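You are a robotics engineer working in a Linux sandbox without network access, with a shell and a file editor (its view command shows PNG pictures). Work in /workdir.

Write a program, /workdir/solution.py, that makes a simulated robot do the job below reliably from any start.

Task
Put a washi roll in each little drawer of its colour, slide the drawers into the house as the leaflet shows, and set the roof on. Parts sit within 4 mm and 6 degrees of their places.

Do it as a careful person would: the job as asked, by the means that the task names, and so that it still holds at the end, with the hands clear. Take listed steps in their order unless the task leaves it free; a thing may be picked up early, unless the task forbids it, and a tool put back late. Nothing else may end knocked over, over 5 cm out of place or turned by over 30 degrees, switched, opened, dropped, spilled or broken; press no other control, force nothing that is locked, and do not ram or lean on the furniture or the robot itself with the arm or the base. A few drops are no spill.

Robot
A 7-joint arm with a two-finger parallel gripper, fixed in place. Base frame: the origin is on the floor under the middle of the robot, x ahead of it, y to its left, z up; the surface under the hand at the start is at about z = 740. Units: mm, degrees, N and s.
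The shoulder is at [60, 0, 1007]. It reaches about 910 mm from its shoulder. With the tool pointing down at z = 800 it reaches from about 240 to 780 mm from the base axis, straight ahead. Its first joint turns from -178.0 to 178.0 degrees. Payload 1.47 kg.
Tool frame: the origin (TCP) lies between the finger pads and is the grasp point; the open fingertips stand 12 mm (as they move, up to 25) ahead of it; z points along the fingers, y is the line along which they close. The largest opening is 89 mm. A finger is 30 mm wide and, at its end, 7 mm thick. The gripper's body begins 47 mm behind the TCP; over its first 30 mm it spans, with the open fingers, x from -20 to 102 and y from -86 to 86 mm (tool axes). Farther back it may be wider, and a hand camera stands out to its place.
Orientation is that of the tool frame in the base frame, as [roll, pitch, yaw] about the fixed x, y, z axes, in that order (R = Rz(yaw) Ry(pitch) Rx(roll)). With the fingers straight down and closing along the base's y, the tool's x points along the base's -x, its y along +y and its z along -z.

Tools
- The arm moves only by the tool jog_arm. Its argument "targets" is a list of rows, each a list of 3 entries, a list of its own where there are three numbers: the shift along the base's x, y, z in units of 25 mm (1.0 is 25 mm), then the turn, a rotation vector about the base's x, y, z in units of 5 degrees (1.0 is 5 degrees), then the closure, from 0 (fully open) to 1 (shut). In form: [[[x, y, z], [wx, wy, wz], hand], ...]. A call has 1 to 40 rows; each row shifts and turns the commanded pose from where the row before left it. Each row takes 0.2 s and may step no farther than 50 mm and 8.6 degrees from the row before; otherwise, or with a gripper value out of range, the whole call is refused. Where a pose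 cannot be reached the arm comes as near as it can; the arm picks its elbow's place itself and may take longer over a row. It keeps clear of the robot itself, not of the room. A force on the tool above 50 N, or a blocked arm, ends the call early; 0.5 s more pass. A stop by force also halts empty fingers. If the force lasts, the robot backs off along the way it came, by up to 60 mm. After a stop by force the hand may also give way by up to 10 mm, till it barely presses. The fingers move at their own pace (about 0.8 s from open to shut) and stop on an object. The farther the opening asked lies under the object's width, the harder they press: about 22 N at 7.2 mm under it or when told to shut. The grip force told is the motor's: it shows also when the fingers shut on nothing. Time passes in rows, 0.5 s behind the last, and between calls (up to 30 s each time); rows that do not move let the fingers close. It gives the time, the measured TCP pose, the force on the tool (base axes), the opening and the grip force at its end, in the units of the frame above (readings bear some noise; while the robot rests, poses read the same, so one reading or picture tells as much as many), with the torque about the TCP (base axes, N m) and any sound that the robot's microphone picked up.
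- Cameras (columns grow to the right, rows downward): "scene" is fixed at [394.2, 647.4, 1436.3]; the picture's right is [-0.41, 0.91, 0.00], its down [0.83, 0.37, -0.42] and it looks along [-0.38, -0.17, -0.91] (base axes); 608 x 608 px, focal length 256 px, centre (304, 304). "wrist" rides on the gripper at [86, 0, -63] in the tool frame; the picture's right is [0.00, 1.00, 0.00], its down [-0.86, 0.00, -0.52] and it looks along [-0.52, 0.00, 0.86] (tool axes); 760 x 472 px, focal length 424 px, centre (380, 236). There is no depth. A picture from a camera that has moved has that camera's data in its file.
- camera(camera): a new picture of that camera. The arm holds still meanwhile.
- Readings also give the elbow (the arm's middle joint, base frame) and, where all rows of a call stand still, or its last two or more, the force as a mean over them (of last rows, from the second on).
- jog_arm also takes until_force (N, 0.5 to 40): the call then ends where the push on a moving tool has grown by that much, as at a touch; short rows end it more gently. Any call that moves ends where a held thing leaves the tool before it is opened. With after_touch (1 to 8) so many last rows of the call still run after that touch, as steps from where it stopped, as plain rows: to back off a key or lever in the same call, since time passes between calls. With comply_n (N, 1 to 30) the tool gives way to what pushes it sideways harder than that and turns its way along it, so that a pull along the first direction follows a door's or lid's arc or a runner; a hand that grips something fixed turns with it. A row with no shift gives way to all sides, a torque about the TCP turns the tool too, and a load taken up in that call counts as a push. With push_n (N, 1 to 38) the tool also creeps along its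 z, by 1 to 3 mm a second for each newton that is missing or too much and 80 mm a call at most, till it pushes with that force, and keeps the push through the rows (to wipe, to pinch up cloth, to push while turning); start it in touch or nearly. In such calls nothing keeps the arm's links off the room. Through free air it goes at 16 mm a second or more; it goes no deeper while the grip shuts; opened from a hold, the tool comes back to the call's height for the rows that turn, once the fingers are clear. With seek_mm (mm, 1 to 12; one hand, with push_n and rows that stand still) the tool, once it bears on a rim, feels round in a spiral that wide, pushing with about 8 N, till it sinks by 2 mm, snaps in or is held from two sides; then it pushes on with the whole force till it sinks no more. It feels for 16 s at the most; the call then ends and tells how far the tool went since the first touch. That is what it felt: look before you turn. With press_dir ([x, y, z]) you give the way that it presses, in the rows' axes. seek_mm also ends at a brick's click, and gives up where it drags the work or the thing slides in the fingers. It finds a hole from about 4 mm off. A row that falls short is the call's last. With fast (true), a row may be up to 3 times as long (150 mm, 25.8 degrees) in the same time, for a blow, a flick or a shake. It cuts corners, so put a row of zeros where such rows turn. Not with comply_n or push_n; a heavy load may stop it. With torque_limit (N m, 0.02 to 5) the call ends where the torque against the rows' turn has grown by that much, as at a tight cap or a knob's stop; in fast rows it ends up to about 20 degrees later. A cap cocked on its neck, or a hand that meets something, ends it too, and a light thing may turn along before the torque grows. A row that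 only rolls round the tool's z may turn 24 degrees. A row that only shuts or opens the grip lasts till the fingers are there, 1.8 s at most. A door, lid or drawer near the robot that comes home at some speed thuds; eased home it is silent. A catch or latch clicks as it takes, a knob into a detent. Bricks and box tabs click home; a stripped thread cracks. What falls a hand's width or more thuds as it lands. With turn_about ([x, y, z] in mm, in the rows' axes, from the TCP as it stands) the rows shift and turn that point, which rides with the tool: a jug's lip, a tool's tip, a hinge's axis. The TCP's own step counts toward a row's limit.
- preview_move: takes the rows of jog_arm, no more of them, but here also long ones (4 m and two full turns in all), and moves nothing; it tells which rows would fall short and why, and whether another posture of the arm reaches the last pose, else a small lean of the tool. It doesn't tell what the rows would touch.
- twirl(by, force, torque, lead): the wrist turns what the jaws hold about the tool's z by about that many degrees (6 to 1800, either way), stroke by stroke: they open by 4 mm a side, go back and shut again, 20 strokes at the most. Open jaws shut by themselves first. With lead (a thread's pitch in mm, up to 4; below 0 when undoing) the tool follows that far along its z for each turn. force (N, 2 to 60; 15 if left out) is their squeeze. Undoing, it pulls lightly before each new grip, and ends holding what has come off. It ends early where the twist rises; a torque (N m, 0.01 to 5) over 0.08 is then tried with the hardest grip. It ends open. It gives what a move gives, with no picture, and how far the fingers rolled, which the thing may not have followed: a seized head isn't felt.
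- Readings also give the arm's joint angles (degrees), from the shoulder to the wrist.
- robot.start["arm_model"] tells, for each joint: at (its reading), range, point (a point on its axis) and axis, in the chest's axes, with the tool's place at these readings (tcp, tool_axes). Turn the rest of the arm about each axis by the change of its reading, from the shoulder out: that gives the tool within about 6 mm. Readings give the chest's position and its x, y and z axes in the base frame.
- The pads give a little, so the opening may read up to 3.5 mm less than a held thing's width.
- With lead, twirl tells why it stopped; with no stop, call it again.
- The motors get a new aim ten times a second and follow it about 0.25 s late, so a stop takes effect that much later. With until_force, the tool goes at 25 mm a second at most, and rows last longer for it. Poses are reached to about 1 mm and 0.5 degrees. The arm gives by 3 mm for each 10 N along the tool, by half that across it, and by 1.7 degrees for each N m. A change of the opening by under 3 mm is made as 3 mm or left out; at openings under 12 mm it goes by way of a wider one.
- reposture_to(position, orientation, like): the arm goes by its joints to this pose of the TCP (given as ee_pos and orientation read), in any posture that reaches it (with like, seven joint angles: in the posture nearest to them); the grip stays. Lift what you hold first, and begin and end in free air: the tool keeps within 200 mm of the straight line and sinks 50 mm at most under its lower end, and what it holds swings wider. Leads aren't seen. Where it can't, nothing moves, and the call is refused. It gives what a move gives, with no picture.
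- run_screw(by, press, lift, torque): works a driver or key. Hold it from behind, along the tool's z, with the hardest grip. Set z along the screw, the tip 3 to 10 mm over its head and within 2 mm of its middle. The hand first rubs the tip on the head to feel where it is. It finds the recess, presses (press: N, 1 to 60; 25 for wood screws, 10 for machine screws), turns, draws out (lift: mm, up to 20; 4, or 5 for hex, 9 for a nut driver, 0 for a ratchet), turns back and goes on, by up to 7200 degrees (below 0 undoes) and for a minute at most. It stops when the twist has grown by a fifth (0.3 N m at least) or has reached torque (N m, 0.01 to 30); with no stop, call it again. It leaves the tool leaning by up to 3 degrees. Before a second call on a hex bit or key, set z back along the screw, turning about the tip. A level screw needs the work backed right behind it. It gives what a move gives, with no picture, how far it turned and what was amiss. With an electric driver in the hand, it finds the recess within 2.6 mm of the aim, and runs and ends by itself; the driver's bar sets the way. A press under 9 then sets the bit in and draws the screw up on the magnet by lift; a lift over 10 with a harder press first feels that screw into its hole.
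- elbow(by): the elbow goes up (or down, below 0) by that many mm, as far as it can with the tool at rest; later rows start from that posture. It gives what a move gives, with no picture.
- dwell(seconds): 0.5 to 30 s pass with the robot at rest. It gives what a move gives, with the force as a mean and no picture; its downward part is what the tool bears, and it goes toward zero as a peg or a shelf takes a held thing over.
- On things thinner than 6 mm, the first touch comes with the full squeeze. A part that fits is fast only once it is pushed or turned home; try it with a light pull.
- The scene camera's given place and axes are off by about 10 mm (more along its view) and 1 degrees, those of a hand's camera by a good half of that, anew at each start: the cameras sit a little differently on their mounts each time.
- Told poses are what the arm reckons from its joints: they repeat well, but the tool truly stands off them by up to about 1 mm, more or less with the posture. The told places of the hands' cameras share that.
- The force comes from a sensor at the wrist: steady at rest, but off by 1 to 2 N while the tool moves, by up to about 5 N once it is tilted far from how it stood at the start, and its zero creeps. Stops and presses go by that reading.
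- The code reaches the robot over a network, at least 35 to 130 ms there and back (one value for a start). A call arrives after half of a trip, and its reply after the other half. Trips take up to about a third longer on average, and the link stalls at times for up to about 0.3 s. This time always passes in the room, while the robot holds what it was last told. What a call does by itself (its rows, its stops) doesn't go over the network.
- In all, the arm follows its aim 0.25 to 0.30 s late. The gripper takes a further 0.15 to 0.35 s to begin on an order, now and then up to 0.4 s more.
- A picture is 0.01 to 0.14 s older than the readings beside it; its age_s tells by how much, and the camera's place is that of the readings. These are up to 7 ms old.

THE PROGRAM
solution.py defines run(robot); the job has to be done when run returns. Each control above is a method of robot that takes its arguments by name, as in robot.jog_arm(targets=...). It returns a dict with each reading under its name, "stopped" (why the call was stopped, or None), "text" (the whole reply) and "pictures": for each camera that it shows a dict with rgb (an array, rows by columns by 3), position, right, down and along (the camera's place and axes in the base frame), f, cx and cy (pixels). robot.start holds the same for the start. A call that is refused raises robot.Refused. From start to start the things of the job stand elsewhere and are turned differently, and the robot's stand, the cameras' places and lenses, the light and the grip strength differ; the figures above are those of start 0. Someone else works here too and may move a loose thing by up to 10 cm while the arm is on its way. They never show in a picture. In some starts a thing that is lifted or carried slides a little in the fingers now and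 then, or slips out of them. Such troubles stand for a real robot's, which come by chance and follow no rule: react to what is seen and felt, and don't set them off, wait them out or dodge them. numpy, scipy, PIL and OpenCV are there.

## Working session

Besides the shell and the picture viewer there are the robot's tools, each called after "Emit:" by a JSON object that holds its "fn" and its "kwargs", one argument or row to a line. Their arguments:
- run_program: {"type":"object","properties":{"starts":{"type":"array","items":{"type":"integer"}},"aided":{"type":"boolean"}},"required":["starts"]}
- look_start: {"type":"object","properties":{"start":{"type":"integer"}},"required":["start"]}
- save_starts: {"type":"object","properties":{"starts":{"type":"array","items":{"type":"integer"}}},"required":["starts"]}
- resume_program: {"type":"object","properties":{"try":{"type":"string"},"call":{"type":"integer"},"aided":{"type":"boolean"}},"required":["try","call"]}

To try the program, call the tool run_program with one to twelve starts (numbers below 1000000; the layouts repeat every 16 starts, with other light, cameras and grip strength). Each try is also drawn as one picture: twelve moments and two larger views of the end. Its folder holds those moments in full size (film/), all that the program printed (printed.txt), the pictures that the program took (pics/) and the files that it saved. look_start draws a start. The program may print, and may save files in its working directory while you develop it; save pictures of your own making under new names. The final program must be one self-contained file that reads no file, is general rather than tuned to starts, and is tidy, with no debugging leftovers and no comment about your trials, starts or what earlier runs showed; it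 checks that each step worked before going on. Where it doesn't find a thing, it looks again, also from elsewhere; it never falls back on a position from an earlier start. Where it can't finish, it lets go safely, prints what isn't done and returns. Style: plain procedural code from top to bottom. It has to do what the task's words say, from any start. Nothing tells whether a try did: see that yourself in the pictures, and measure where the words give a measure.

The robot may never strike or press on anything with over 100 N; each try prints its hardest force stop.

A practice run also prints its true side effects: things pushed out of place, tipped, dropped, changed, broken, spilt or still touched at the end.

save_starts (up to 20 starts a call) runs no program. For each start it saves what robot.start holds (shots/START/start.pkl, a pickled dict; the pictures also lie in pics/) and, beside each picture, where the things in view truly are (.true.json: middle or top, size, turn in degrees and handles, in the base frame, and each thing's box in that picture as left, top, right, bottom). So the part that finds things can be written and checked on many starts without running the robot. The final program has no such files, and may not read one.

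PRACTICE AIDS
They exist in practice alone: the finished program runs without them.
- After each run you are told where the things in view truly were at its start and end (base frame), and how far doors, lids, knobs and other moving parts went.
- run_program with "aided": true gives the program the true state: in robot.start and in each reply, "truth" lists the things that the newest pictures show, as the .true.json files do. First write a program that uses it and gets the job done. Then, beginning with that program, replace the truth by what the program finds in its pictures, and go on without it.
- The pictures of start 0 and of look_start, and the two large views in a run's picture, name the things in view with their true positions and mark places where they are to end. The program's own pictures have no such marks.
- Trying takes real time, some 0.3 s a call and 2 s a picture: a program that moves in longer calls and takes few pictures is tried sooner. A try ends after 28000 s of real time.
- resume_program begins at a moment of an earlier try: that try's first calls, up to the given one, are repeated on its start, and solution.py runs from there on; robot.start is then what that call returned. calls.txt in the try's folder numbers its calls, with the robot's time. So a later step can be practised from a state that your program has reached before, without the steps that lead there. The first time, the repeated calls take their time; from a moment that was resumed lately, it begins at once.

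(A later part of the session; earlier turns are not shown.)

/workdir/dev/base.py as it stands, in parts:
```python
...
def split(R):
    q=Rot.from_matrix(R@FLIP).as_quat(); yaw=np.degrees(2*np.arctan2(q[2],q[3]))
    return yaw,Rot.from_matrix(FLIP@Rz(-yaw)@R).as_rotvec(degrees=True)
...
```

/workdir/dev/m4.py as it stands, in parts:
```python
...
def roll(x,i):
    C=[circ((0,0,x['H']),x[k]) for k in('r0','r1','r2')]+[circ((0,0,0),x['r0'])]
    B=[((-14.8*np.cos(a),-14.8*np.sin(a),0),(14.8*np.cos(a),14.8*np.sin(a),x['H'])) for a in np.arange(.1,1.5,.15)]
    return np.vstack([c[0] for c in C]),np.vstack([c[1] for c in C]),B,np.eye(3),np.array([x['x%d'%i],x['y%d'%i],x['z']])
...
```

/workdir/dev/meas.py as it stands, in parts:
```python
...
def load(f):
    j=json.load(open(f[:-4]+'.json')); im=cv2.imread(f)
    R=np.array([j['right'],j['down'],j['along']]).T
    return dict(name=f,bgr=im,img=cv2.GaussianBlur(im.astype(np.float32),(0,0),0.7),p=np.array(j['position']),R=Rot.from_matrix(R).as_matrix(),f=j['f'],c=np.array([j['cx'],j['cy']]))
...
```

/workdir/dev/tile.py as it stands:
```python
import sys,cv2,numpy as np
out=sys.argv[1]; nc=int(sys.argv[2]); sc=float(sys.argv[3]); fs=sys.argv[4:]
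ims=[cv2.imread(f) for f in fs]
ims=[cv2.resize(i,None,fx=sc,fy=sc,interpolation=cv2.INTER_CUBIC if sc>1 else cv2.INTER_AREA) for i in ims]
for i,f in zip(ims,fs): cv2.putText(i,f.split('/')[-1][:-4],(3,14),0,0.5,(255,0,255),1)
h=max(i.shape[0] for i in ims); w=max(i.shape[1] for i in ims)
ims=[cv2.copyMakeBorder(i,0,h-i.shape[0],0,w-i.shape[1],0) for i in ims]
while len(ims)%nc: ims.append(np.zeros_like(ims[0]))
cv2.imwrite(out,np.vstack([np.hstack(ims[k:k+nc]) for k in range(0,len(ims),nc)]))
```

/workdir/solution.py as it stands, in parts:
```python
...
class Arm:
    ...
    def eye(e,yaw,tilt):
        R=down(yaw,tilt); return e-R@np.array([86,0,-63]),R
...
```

View /workdir/dev/t.png

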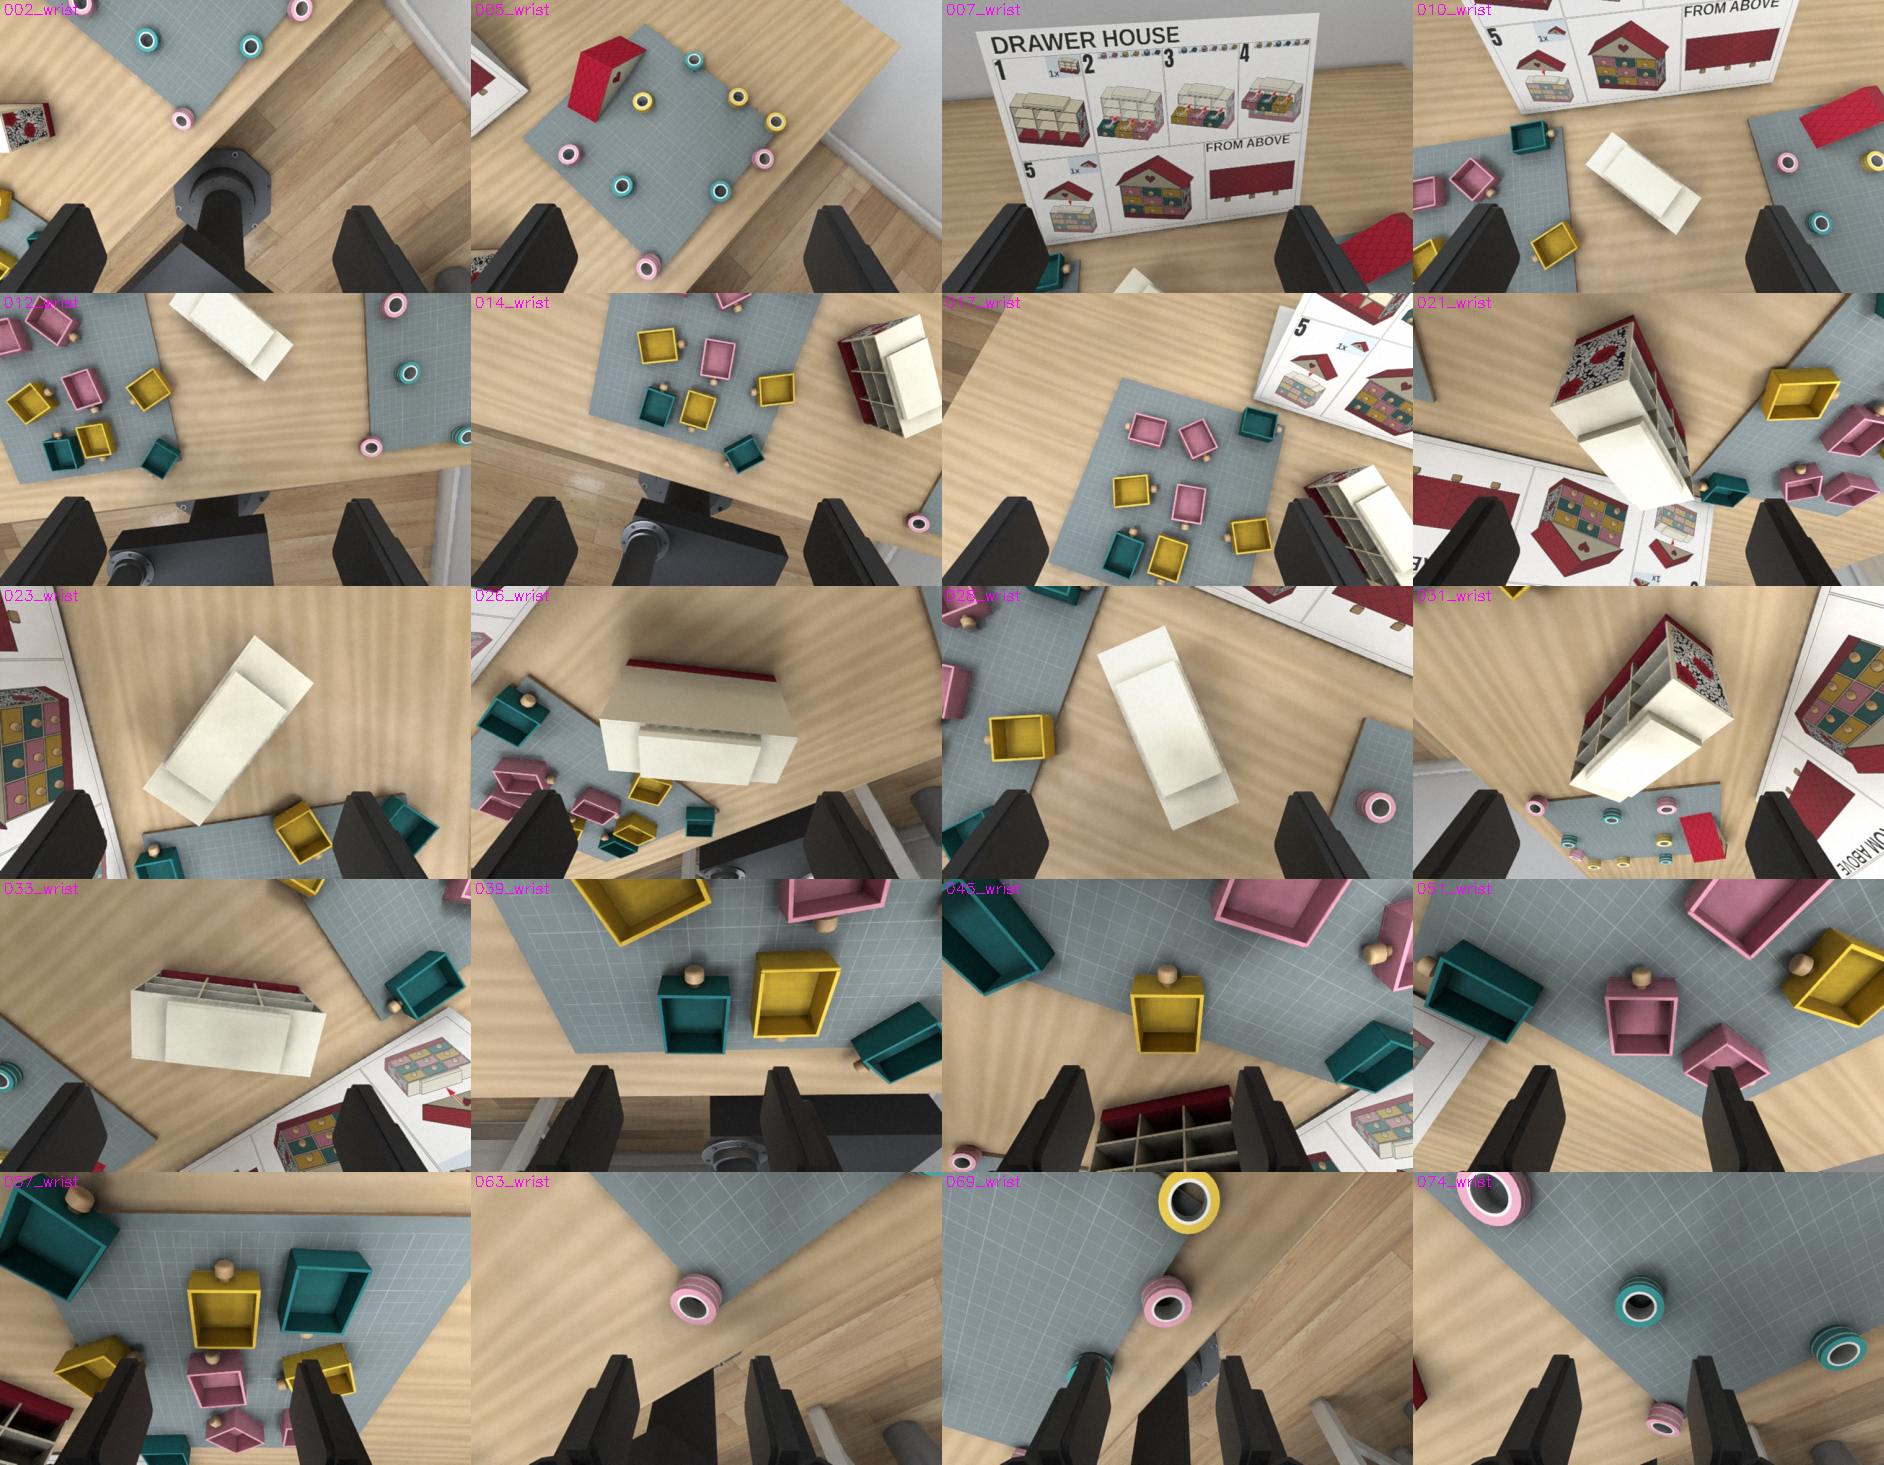

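```bash
cd /workdir
cat > dev/data.py <<'EOF'
import pickle,glob,cv2,numpy as np
def log(k):
    f=glob.glob(f'/workdir/runs/00[89]_start{k}/log.pkl')[0]; L=pickle.load(open(f,'rb'))
    for l in L: l['pic']['rgb']=cv2.imdecode(l['pic']['rgb'],1)
    return L
def save(name,ims,nc,sc=1):
    ims=[cv2.resize(i,None,fx=sc,fy=sc,interpolation=cv2.INTER_AREA if sc<1 else cv2.INTER_CUBIC) for i in ims]
    h=max(i.shape[0] for i in ims); w=max(i.shape[1] for i in ims)
    ims=[cv2.copyMakeBorder(i,0,h-i.shape[0],0,w-i.shape[1],0) for i in ims]
    while len(ims)%nc: ims.append(np.zeros_like(ims[0]))
    cv2.imwrite(name,np.vstack([np.hstack(ims[k:k+nc]) for k in range(0,len(ims),nc)])[:,:,::-1])
EOF
cd dev; python - <<'EOF'
from data import *
ims=[]
for k in range(16,32):
    L=log(k); l=[x for x in L if x['tag']=='leaflet'][0]; ims.append(l['pic']['rgb'])
    s={(t['name'][-7:],tuple(t['centre']),tuple(t['size']),t['yaw'],t['tilt']) for x in L for t in x['truth'] if 'leaflet' in t['name'] or 'roof' in t['name']}
    print(k,s,round(l['pic']['f'],1),l['pic']['cx'],l['pic']['cy'])
save('t.png',ims,4,0.62)
EOF
```

```text
16 set() 423.9 380.0 236.0
17 set() 423.9 380.0 236.0
18 set() 423.9 380.0 236.0
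19 set() 423.9 380.0 236.0
20 {('leaflet', (741.0, -210.0, 873.0), (420.0, 193.0, 265.0), -86.0, 0), ('rd roof', (536.0, -443.0, 772.0), (154.0, 57.0, 52.0), 105.0, 0)} 423.9 380.0 236.0
21 {('rd roof', (535.0, -370.0, 772.0), (154.0, 57.0, 52.0), 88.0, 4), ('leaflet', (736.0, -166.0, 873.0), (420.0, 193.0, 265.0), -84.0, 0)} 423.9 380.0 236.0
22 set() 423.9 380.0 236.0
23 set() 423.9 380.0 236.0
24 set() 423.9 380.0 236.0
25 set() 423.9 380.0 236.0
26 {('leaflet', (261.0, 817.0, 873.0), (420.0, 193.0, 265.0), -10.0, 0), ('rd roof', (473.0, 577.0, 772.0), (154.0, 57.0, 52.0), 83.0, 0)} 423.9 380.0 236.0
27 {('rd roof', (536.0, -483.0, 772.0), (154.0, 57.0, 52.0), 28.0, 0), ('leaflet', (732.0, -129.0, 873.0), (420.0, 193.0, 265.0), -83.0, 0)} 423.9 380.0 236.0
28 set() 423.9 380.0 236.0
29 set() 423.9 380.0 236.0
30 set() 423.9 380.0 236.0
31 {('leaflet', (618.0, 672.0, 873.0), (420.0, 193.0, 265.0), -48.0, 0), ('rd roof', (743.0, 301.0, 772.0), (154.0, 57.0, 52.0), -33.0, 0)} 423.9 380.0 236.0
```

View /workdir/dev/t.png

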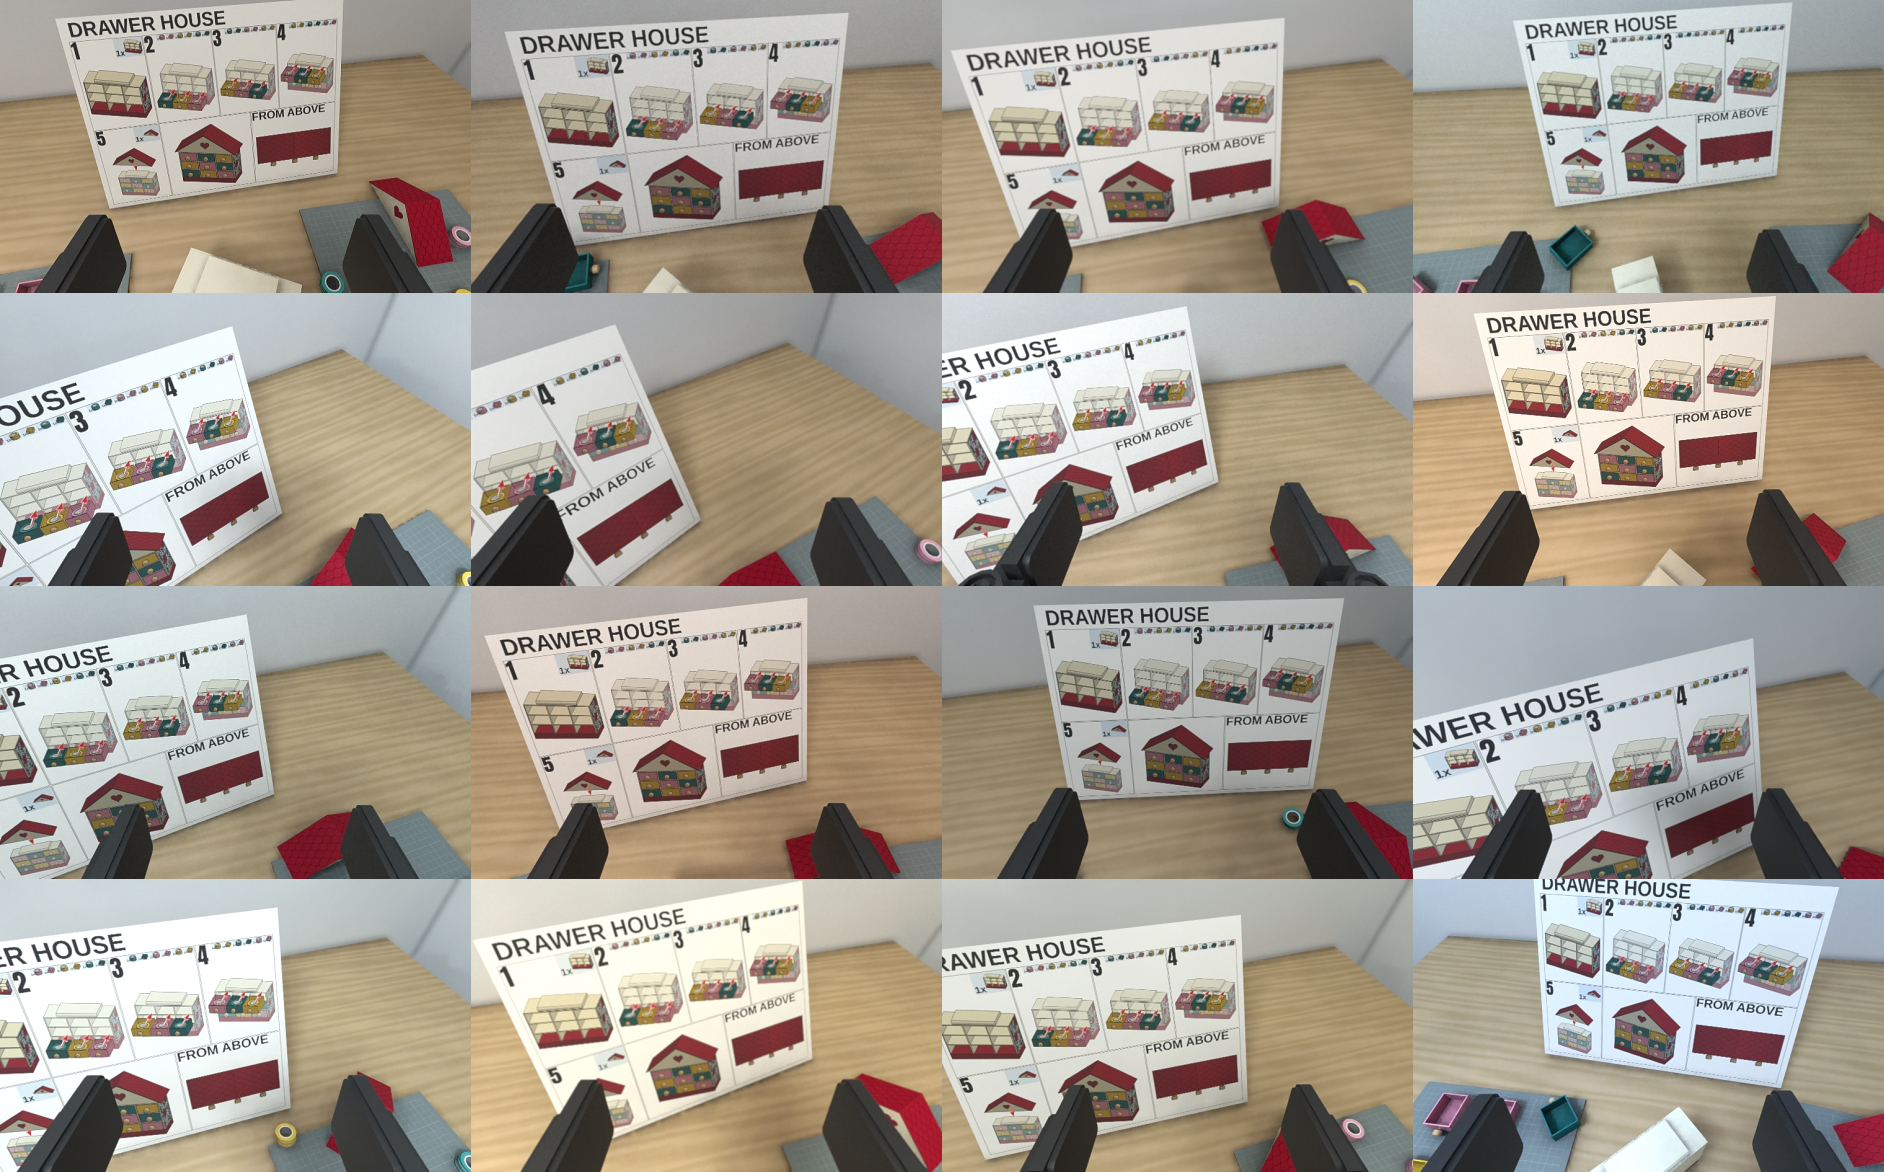

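```bash
cd /workdir; python dev/tile.py dev/t.png 2 1.2 runs/008_start21/pics/005_wrist.png runs/008_start16/pics/005_wrist.png runs/009_start31/pics/007_wrist.png runs/008_start23/pics/007_wrist.png; cd dev; python - <<'EOF'
import cv2
a=cv2.imread('/workdir/runs/008_start17/pics/039_wrist.png')[130:290,290:490]; b=cv2.imread('/workdir/runs/008_start17/pics/074_wrist.png')[130:290,290:490]; c=cv2.imread('/workdir/runs/008_start17/pics/057_wrist.png')[130:290,290:490]
import numpy as np
t=cv2.imread('t.png'); r=cv2.resize(np.hstack([a,b,c]),(t.shape[1],int(160*t.shape[1]/600)),interpolation=cv2.INTER_CUBIC)
cv2.imwrite('t.png',np.vstack([t,r]))
EOF
```

```text
(no output)
```

View /workdir/dev/t.png

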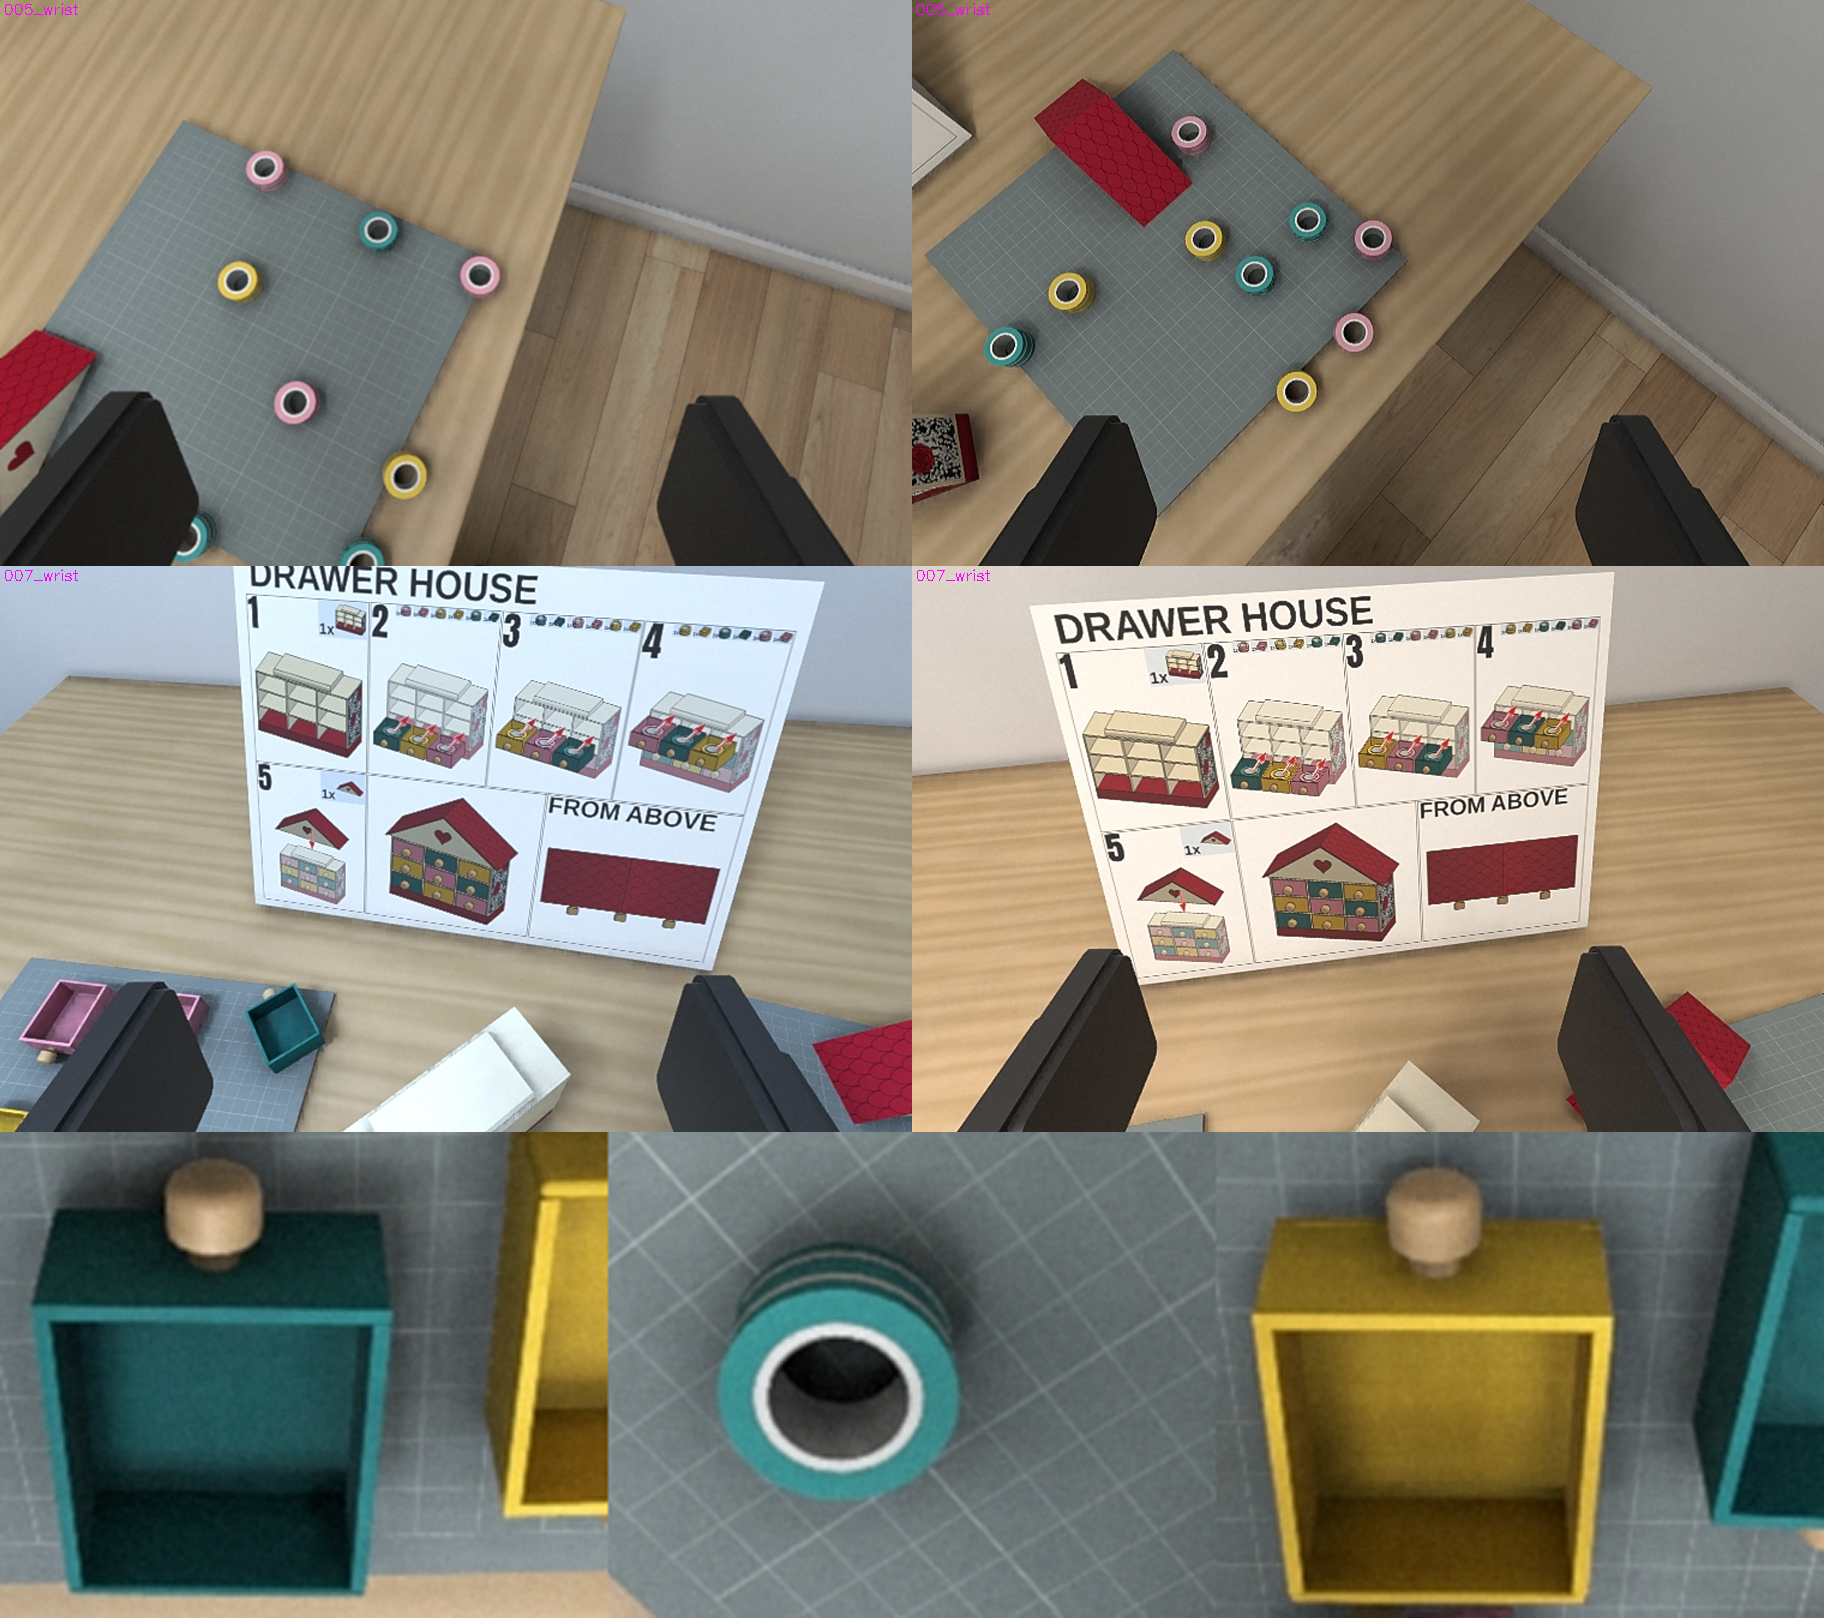

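```bash
cd /workdir/dev; cat > p1_geo.py <<'EOF'
"""Put a washi roll into each drawer, slide the drawers into the house, set the roof on.

Everything is found with the wrist camera, by fitting edge models of the parts to its pictures.
Poses are 4 x 4 matrices in the base frame (mm, degrees). A part's origin is the middle of its
foot, and its front faces its own -y.
"""
import itertools

import cv2
import numpy as np
from numpy.linalg import inv, norm
from scipy.spatial.transform import Rotation

TABLE = 740.0
SHOULDER = np.array([60.0, 0.0, 1007.0])
COLOURS = ("teal", "yellow", "pink")
X, Y, Z = np.eye(3)


# ---------------------------------------------------------------- poses

def shift(x, y=None, z=None):
    pose = np.eye(4)
    pose[:3, 3] = x if y is None else (x, y, z)
    return pose


def turn(vector):
    pose = np.eye(4)
    pose[:3, :3] = Rotation.from_rotvec(vector, degrees=True).as_matrix()
    return pose


def turn_of(pose):
    return Rotation.from_matrix(pose[:3, :3]).as_rotvec(degrees=True)


def at(pose, points):
    return np.asarray(points) @ pose[:3, :3].T + pose[:3, 3]


def wrap(angle):
    return (angle + 180) % 360 - 180


def yaw_of(pose):
    return np.degrees(np.arctan2(pose[1, 0], pose[0, 0]))


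def lean_of(pose):
    return np.degrees(np.arccos(np.clip(pose[2, 2], -1, 1)))


def bearing(point):
    return np.degrees(np.arctan2(point[1] - SHOULDER[1], point[0] - SHOULDER[0]))


def radius(point):
    return norm(point[:2] - SHOULDER[:2])


def polar(r, angle, z):
    a = np.radians(angle)
    return np.array([SHOULDER[0] + r * np.cos(a), SHOULDER[1] + r * np.sin(a), z])


def pointing_down(yaw, pitch=0.0):
    """Tool turn with the camera's side towards yaw and the fingers swung that way by pitch."""
    return turn(yaw * Z) @ turn(180 * X) @ turn(pitch * Y)


# ---------------------------------------------------------------- models of the parts

BRIGHT = np.array([0.33, 0.33, 0.33])
NONE = np.zeros(3)
TINT = {"teal": np.array([-1.0, 0.5, 0.5]), "yellow": np.array([0.4, 0.6, -1.0]),
        "pink": np.array([0.6, -1.0, 0.4]), "red": np.array([1.0, -0.7, -0.3]),
        "cream": np.array([-0.4, 0.3, 0.6])}
CELL_PITCH = (45.2, 25.2)
CELL_FLOOR = 14.0
HOUSE_FACE = -26.2
HOUSE_TOP = 89.6
SHEET = shift(0, 0, 2) @ turn(55 * X)


def edge(a, b, face, other, outline, inner, step):
    """Rows of: point, direction into its face, the normals of that face and of the one beyond,
    and the colour change expected towards the face at an outline and within the part."""
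    a, b = np.array(a, float), np.array(b, float)
    count = max(1, round(norm(b - a) / step))
    inward = np.cross(face, b - a) / norm(b - a)
    margin = 0.25 if count > 1 else 0
    return [[a + (b - a) * (k + 0.5 + margin) / (count + 2 * margin), inward, face, other, outline, inner]
            for k in range(count)]


def marking(corners, face, change, step):
    """The border of a patch on a face; the corners run anticlockwise round it."""
    return [row for a, b in zip(corners, np.roll(corners, -1, 0))
            for row in edge(a, b, face, face, NONE, change, step)]


def prism(corners, height, top, side, step, rim=BRIGHT):
    """The edges of an upright convex prism."""
    rows, up = [], height * Z
    sides = np.roll(corners, -1, 0) - corners
    out = np.cross(sides, Z) / norm(sides, axis=1, keepdims=True)
    for i, (a, b) in enumerate(zip(corners, corners + sides)):
        rows += edge(a + up, b + up, Z, out[i], top, rim, step)
        rows += edge(b + up, a + up, out[i], Z, side, NONE, step)
        rows += edge(a, b, out[i], -Z, side, NONE, step)
        rows += edge(a + up, a, out[i], out[i - 1], side, NONE, step)
        rows += edge(b, b + up, out[i], out[(i + 1) % len(out)], side, NONE, step)
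    return rows


def oblong(x, y, z):
    return np.array([[-x, -y, z], [x, -y, z], [x, y, z], [-x, y, z]], float)


def circle(r, z):
    a = np.arange(32) * np.pi / 16
    return np.column_stack([np.cos(a), np.sin(a), 0 * a]) * r / np.cos(np.pi / 32) + z * Z


def drawer_edges(colour):
    tint = TINT[colour]
    return prism(oblong(21, 25, 0), 22, tint, tint, 3) + marking(oblong(19, 23, 22), Z, -BRIGHT, 3)


def roll_edges(colour):
    tint = TINT[colour]
    return (prism(circle(15, 0), 15, tint, tint, 3) + marking(circle(10.5, 15), Z, BRIGHT - tint, 3)
            + marking(circle(8.8, 15), Z, -BRIGHT, 3))


def house_edges():
    rows = prism(oblong(68.8, 26.2, CELL_FLOOR), HOUSE_TOP - CELL_FLOOR, TINT["cream"], NONE, 4)
    rows += edge((-68.8, 26.2, HOUSE_TOP), (-68.8, 26.2, CELL_FLOOR), Y, -X, NONE, NONE, 4)
    for a, b in zip(oblong(68.8, 26.2, 0), np.roll(oblong(68.8, 26.2, 0), -1, 0)):
        out = np.cross(b - a, Z) / norm(b - a)
        rows += edge(a, b, out, -Z, TINT["red"], NONE, 4)
        if out[1] > -0.5:
            rows += edge(b + CELL_FLOOR * Z, a + CELL_FLOOR * Z, out, out, NONE, TINT["red"], 4)
    for row, column in itertools.product(range(3), range(3)):
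        cell = shift((column - 1) * CELL_PITCH[0], HOUSE_FACE, CELL_FLOOR + row * CELL_PITCH[1] + 11.6)
        corners = at(cell @ turn(90 * X), oblong(21.6, 11.6, 0))
        for a, b in zip(corners[1:], np.roll(corners, -1, 0)[1:]):
            rows += edge(a, b, -Y, -Y, NONE, -BRIGHT, 5)
    return rows


def roof_edges():
    gable = np.array([[-76.8, 0, 0], [76.8, 0, 0], [0, 51.5, 0]], float)
    rows = np.array(prism(gable, 57.2, NONE, TINT["red"], 4, NONE))
    lay = shift(0, 28.6, 0) @ turn(90 * X)
    rows[:, :4] = rows[:, :4] @ lay[:3, :3].T
    rows[:, 0] += lay[:3, 3]
    return rows


def leaflet_edges():
    corners, face = at(SHEET @ shift(0, 160, 0), oblong(210, 160, 0)), SHEET[:3, 2]
    return [row for a, b in zip(corners, np.roll(corners, -1, 0))
            for row in edge(a, b, face, -face, TINT["cream"], NONE, 12)]


def box(x0, x1, y0, y1, z0, z1):
    """A box as the matrix that maps the cube from -1 to 1 onto it."""
    low, high = np.array([x0, y0, z0]), np.array([x1, y1, z1])
    return shift((low + high) / 2) @ np.diag([*((high - low) / 2), 1])


EDGES = {("house", "cream"): house_edges(), ("roof", "red"): roof_edges(), ("leaflet", "cream"): leaflet_edges(),
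         **{("drawer", c): drawer_edges(c) for c in COLOURS}, **{("roll", c): roll_edges(c) for c in COLOURS}}
EDGES = {name: np.array(rows) for name, rows in EDGES.items()}
BOXES = {"drawer": np.array([box(-21, 21, -25, 25, 0, 22), box(-5.5, 5.5, -36, -25, 5.5, 16.5)]),
         "roll": np.array([turn(a * Z) @ box(-14.5, 14.5, -4, 4, 0, 15) for a in (0, 45, 90, 135)]),
         "house": np.array([box(-68.8, 68.8, -26.2, 26.2, 0, HOUSE_TOP), box(-44, 44, -23.5, 23.5, HOUSE_TOP, 97.7)]),
         "roof": np.array([turn(a * Z) @ shift(0, 0, 51.5) @ turn(33 * Y) @ box(0, 91, -28.6, 28.6, -3, 0) for a in (0, 180)]),
         "leaflet": np.array([SHEET @ box(-210, 210, 0, 320, -6, 0), box(-210, 210, 0, 190, 0, 4)])}
MIDDLE = {"drawer": 11 * Z, "roll": 7.5 * Z, "house": 50 * Z, "roof": 22 * Z, "leaflet": at(SHEET, 160 * Y)}


def middle(thing):
    return at(thing["pose"], MIDDLE[thing["kind"]])


def boxes_of(thing, pose=None):
    return (thing["pose"] if pose is None else pose) @ BOXES[thing["kind"]]


EOF
cat > p2_fit.py <<'EOF'
# ---------------------------------------------------------------- fitting models to pictures

def make_view(picture, tool, mount):
    """A picture with its camera's pose and a mask of what the fingers leave free."""
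    rgb = cv2.GaussianBlur(picture["rgb"].astype(np.float32), (0, 0), 0.7)
    told = shift(picture["position"])
    axes = np.column_stack([picture["right"], picture["down"], picture["along"]])
    told[:3, :3] = Rotation.from_matrix(axes).as_matrix()
    smooth = cv2.blur(rgb, (5, 5))
    dark = (smooth.max(2) < 85) & (np.ptp(smooth, axis=2) < 6 + 0.22 * smooth.max(2))
    dark[:int(0.58 * len(dark))] = False
    dark = cv2.morphologyEx(dark.astype(np.uint8), cv2.MORPH_OPEN, np.ones((7, 7)))
    patches = cv2.connectedComponents(dark)[1]
    fingers = np.isin(patches, np.setdiff1d(patches[-1], [0])).astype(np.uint8)
    free = 1 - cv2.dilate(fingers, np.ones((13, 13)))
    free[:3], free[-3:], free[:, :3], free[:, -3:] = 0, 0, 0, 0
    return {"rgb": rgb, "free": free, "told": told, "pose": told @ mount, "tool": tool,
            "f": picture["f"], "centre": np.array([picture["cx"], picture["cy"]]) - 0.5}


def pixels(view, points):
    """Where points of the base frame lie in the picture."""
    q = at(inv(view["pose"]), points)
    return np.where(q[..., 2:] > 20, view["centre"] + view["f"] * q[..., :2] / np.maximum(q[..., 2:], 20), -99.0)


def sample(image, uv):
    """The image's values at the pixels uv (any shape), zero outside it."""
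    flat = np.zeros((-(-uv[..., 0].size // 512) * 512, 2), np.float32)
    flat[:uv[..., 0].size] = uv.reshape(-1, 2)
    values = cv2.remap(image, flat.reshape(-1, 512, 2), None, cv2.INTER_LINEAR)
    return values.reshape(len(flat), -1)[:uv[..., 0].size].reshape(uv.shape[:-1] + image.shape[2:])


def in_sight(view, points, boxes):
    """Which points show in the picture, hidden neither by the fingers nor by these boxes."""
    shown = sample(view["free"], pixels(view, points)) > 0
    for unit in inv(boxes):
        start = at(unit, points)
        ray = at(unit, view["pose"][:3, 3]) - start + 1e-9
        size = 1 - 0.2 * norm(unit[:3, :3], axis=1)
        enter, leave = np.sort([(-size - start) / ray, (size - start) / ray], axis=0)
        shown &= leave.min(1) < np.maximum(enter.max(1), 0)
    return shown


def match_edges(view, thing, others, reach):
    """Pairs the thing's visible edge points with the picture's edges within reach (pixels).
    Gives the points, their normals in the picture, how far off the edge is, and which have one."""
    pose, rows = thing["pose"], EDGES[thing["kind"], thing["colour"]]
    to_eye = at(inv(pose), view["pose"][:3, 3]) - rows[:, 0]
    to_eye /= norm(to_eye, axis=1, keepdims=True)
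    change = np.where(((to_eye * rows[:, 3]).sum(1) < 0)[:, None], rows[:, 4], rows[:, 5])
    keep = ((to_eye * rows[:, 2]).sum(1) > 0.05) & change.any(1)
    keep[keep] = in_sight(view, at(pose, rows[keep, 0]), np.concatenate([boxes_of(thing), others]))
    rows, change = rows[keep], change[keep]
    points = at(pose, rows[:, 0])
    uv = pixels(view, points)
    along = pixels(view, at(pose, rows[:, 0] + np.cross(rows[:, 1], rows[:, 2]))) - uv
    along /= norm(along, axis=1, keepdims=True) + 1e-9
    across = along[:, ::-1] * (1, -1)
    if len(points) == 0:
        return points, across, np.zeros(0), np.zeros(0, bool)
    steps = np.arange(-reach - 1, reach + 1.1, 0.5)
    lines = uv[:, None] + steps[:, None] * across[:, None]
    profile = np.mean([sample(view["rgb"], lines + k * along[:, None]) for k in (-1, 0, 1)], axis=0)
    slope = norm(profile[:, 2:] - profile[:, :-2], axis=2)
    key = (np.log(profile + 12) * change[:, None]).sum(2)
    key, steps = (key[:, 2:] - key[:, :-2])[:, 1:-1], steps[2:-2]
    before, here, after = slope[:, :-2], slope[:, 1:-1], slope[:, 2:]
    peak = (here > before) & (here >= after) & (here > 4) & (key > 0.015)
    merit = np.where(peak, np.sqrt(np.abs(key)) * np.exp(-(steps / reach) ** 2), 0)
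    best = np.arange(len(points)), merit.argmax(1)
    bend = np.minimum(before[best] - 2 * here[best] + after[best], -1e-6)
    return points, across, steps[best[1]] + 0.25 * (before[best] - after[best]) / bend, merit.any(1)


def pixel_rates(view, points, across):
    """How fast the points move along their normals in the picture as they move in the base frame."""
    q = at(inv(view["pose"]), points)
    rates = np.column_stack([across, -(across * q[:, :2]).sum(1) / q[:, 2]]) * view["f"] / q[:, 2:]
    return rates @ view["pose"][:3, :3].T


def pose_rates(frame, points, rates):
    """The same for a shift and a turn of the points about this frame, in its axes."""
    rates = rates @ frame[:3, :3]
    return np.column_stack([rates, np.radians(np.cross(at(inv(frame), points), rates))])


def robust_step(rates, offsets, reach, strayed, spread):
    """A least-squares step that discounts stray edges and is held by what is known beforehand."""
    step, stiffness = np.zeros(len(spread)), 1 / np.square(spread)
    for _ in range(4):
        weight = 1 / (1 + ((offsets - rates @ step) / (0.25 * reach)) ** 2) / (0.4 * reach) ** 2
        step = np.linalg.solve(rates.T * weight @ rates + np.diag(stiffness),
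                               rates.T @ (weight * offsets) - stiffness * strayed)
    return step


def support(view, thing, others):
    """The share of the thing's visible edge points that lie on the picture's edges, and their count."""
    offsets, found = match_edges(view, thing, others, 2)[2:]
    return np.sum(found / (1 + (offsets / 0.9) ** 4)) / max(len(found), 1), len(found)


def fit(view, thing, others, spread, reaches=(7, 5, 3, 2, 1.5)):
    """The thing, moved till its edges lie on the picture's; spread tells how far each of its six
    coordinates may be off."""
    centre = shift(MIDDLE[thing["kind"]])
    fitted, strayed = dict(thing), np.zeros(6)
    for reach in reaches:
        points, across, offsets, found = match_edges(view, fitted, others, reach)
        rates = pose_rates(fitted["pose"] @ centre, points, pixel_rates(view, points, across))
        step = robust_step(rates[found], offsets[found], reach, strayed, spread)
        fitted["pose"] = fitted["pose"] @ centre @ shift(step[:3]) @ turn(step[3:]) @ inv(centre)
        strayed += step
    fitted["support"], fitted["shown"] = support(view, fitted, others)
    return fitted


def fit_mount(views, house, mount):
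    """The camera's offset from its told place that makes all views agree on one house."""
    house, nothing = dict(house), np.zeros((0, 4, 4))
    spread = np.array([30, 30, 2, 0.05, 0.05, 10, 10, 10, 10, 1.5, 1.5, 1.5])
    strayed = np.r_[np.zeros(6), mount[:3, 3], turn_of(mount)]
    for reach in (14, 12, 10, 8, 6, 4, 3, 2, 1.5, 1.5):
        all_rates, all_offsets = [], []
        for view in views:
            view["pose"] = view["told"] @ mount
            points, across, offsets, found = match_edges(view, house, nothing, reach)
            rates = pixel_rates(view, points, across)
            all_rates.append(np.hstack([pose_rates(house["pose"], points, rates),
                                        -pose_rates(view["pose"], points, rates)])[found])
            all_offsets.append(offsets[found])
        step = robust_step(np.vstack(all_rates), np.concatenate(all_offsets), reach, strayed, spread)
        house["pose"] = house["pose"] @ shift(step[:3]) @ turn(step[3:6])
        mount = mount @ shift(step[6:9]) @ turn(step[9:])
        strayed += step
    for view in views:
        view["pose"] = view["told"] @ mount
    return mount, house, [support(view, house, nothing)[0] for view in views]


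EOF
cat > build.sh <<'EOF'
#!/bin/bash
cd /workdir/dev; cat p[0-9]_*.py > sol.py
EOF
chmod +x build.sh; ./build.sh
cat >> data.py <<'EOF'
import sol
from sol import shift,turn,Z,Y,X,at
NO=np.zeros((0,4,4))
def tool(l):
    T=shift(l['tool'][0]); T[:3,:3]=l['tool'][1]; return T
def true_thing(t):
    n=t['name']; c=np.array(t['centre'],float); R=turn(t['yaw']*Z)
    if n=='drawer house': k=('house','cream'); T=shift(c[0],c[1],740)@R
    elif 'tray' in n: k=('drawer',n.split()[0]); T=shift(c)@R@shift(0,5.5,-11)
    elif 'washi' in n: k=('roll',n.split()[0]); T=shift(c)@R@shift(0,0,-7.5)
    elif n=='card roof': k=('roof','red'); T=shift(c)@R@shift(0,0,-25.75)
    elif 'leaflet' in n: k=('leaflet','cream'); T=shift(c[0],c[1],740)@R@shift(0,-96,0)
    else: return None
    return dict(kind=k[0],colour=k[1],pose=T,tilt=t['tilt'])
def draw(view,things,sc=1,im=None):
    im=np.clip(view['rgb'],0,255).astype(np.uint8) if im is None else im
    im=cv2.resize(im,None,fx=sc,fy=sc,interpolation=cv2.INTER_CUBIC)
    for t in things:
        P,n,o,f=sol.match_edges(view,t,NO,2)
        for uv,oo,ff in zip(sol.pixels(view,P),o,f):
            cv2.circle(im,tuple(np.round(((uv+.5)*sc-.5)*8).astype(int)),8,(0,255,0) if ff and abs(oo)<0.8 else (255,0,255),-1,cv2.LINE_AA,3)
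    return im
EOF
cat > t1.py <<'EOF'
from data import *; import time
from sol import *
M={}
for k in range(16,32):
    L=log(k); C=[l for l in L if l['tag']=='calib']; t0=time.time()
    V=[make_view(l['pic'],tool(l),np.eye(4)) for l in C]
    hs=[[t for t in l['truth'] if t['name']=='drawer house'][0] for l in C]
    ii=[i for i in range(len(C)) if hs[i]['centre']==hs[-1]['centre']]
    if len(ii)<4: ii=[i for i in range(len(C)) if hs[i]['centre']==hs[0]['centre']]
    h=true_thing(hs[ii[0]]); m=np.eye(4)
    m,h2,s=fit_mount([V[i] for i in ii],h,m)
    print(k,ii,np.round(m[:3,3],1),np.round(turn_of(m),2),np.round(h2['pose'][:3,3]-h['pose'][:3,3],1),np.round(s,2),round(time.time()-t0,1))
    M[k]=m
    if k==17: save('t.png',[draw(v,[h2]) for v in V],3,0.85)
pickle.dump(M,open('mounts.pkl','wb'))
EOF
python t1.py
```

```text
16 [0, 1, 2, 3, 4, 5] [ 1.9 -1.5  5.8] [ 0.32 -0.55  0.18] [ 0.2  0.9 -1.3] [0.91 0.92 0.82 0.99 0.87 0.57] 0.5
17 [0, 1, 2, 3, 4, 5] [ 5.7  2.7 10.2] [-0.16  0.23 -0.21] [-0.2  0.4 -0.6] [0.84 0.88 0.83 0.98 0.81 0.9 ] 0.5
18 [0, 1, 2, 3, 4, 5] [ 4.4 -1.6 -4.4] [ 0.19 -0.56 -0.  ] [ 0.9 -0.  -0.3] [0.8  0.61 0.93 0.99 0.83 0.72] 0.5
19 [0, 1, 2, 3, 4, 5] [ 2.1 -9.7 -1.9] [-0.12  0.11  0.57] [ 1.6  0.  -0. ] [0.62 0.66 0.81 0.95 0.88 0.87] 0.5
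20 [0, 1, 2, 3, 4, 5] [-1.5 -4.5  4.6] [-0.15 -0.02 -0.24] [ 0.3 -1.2 -1.3] [0.86 0.91 0.91 0.93 0.91 0.94] 0.5
21 [0, 1, 2, 3, 4, 5] [ 7.5  4.3 15.6] [ 0.14 -0.96  0.05] [-0.4 -0.4 -0.8] [0.87 0.81 0.82 0.99 0.75 0.72] 0.5
22 [0, 1, 2, 3, 4, 5] [  3.6   6.  -11.2] [ 0.56 -0.9   0.5 ] [-0.4  0.5 -0.2] [0.94 0.61 0.86 0.96 0.89 0.96] 0.5
23 [0, 1, 2, 3, 4, 5] [1.3 4.5 0.6] [ 0.56  0.51 -0.25] [0.8 1.4 0.6] [0.86 0.56 0.89 0.48 0.9  0.96] 0.5
24 [0, 1, 2, 3, 4, 5] [ -4.4  -7.6 -10.9] [ 0.14 -0.33 -0.06] [-0.4  0.2 -1.1] [0.98 0.74 0.92 0.99 0.96 0.9 ] 0.5
25 [0, 1, 2, 3, 4, 5] [-0.9 -4.2 -0.5] [ 0.09 -0.23 -0.23] [-0.5  0.4 -2.6] [0.77 0.85 0.74 0.95 0.88 0.88] 0.5
26 [0, 1, 2, 3, 4, 5] [-5.5  1.7  1.8] [-0.02 -0.42 -0.13] [-0.4 -0.6 -1. ] [0.96 0.91 0.87 0.98 0.88 0.84] 0.5
27 [0, 1, 2, 3, 4, 5] [ 0.3  2.2 -4.5] [ 0.88 -0.46  0.3 ] [-0.7  0.5 -1.1] [0.77 0.81 0.88 0.96 0.86 0.85] 0.5
28 [0, 1, 2, 3, 4, 5] [3.4 4.2 2.1] [-0.    0.14 -0.04] [ 0.2  0.1 -0.9] [0.9  0.54 0.75 0.94 0.82 0.97] 0.5
29 [0, 1, 2, 3, 4, 5] [-5.5  3.9  2.2] [0.52 0.28 0.05] [ 0.6 -0.  -0.9] [0.78 0.8  0.85 0.96 0.8  0.98] 0.5
30 [0, 1, 2, 3, 4, 5] [ -5.7  -0.6 -15.7] [ 0.63 -0.04 -0.15] [-0.6 -0.7 -0.1] [0.96 0.85 0.9  0.72 0.72 0.87] 0.5
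31 [0, 1, 2, 3, 4, 5] [ 4.1  1.2 14.2] [0.05 0.   0.4 ] [ 1.2 -0.1 -2.2] [0.73 0.69 0.86 0.89 0.76 0.74] 0.5
```

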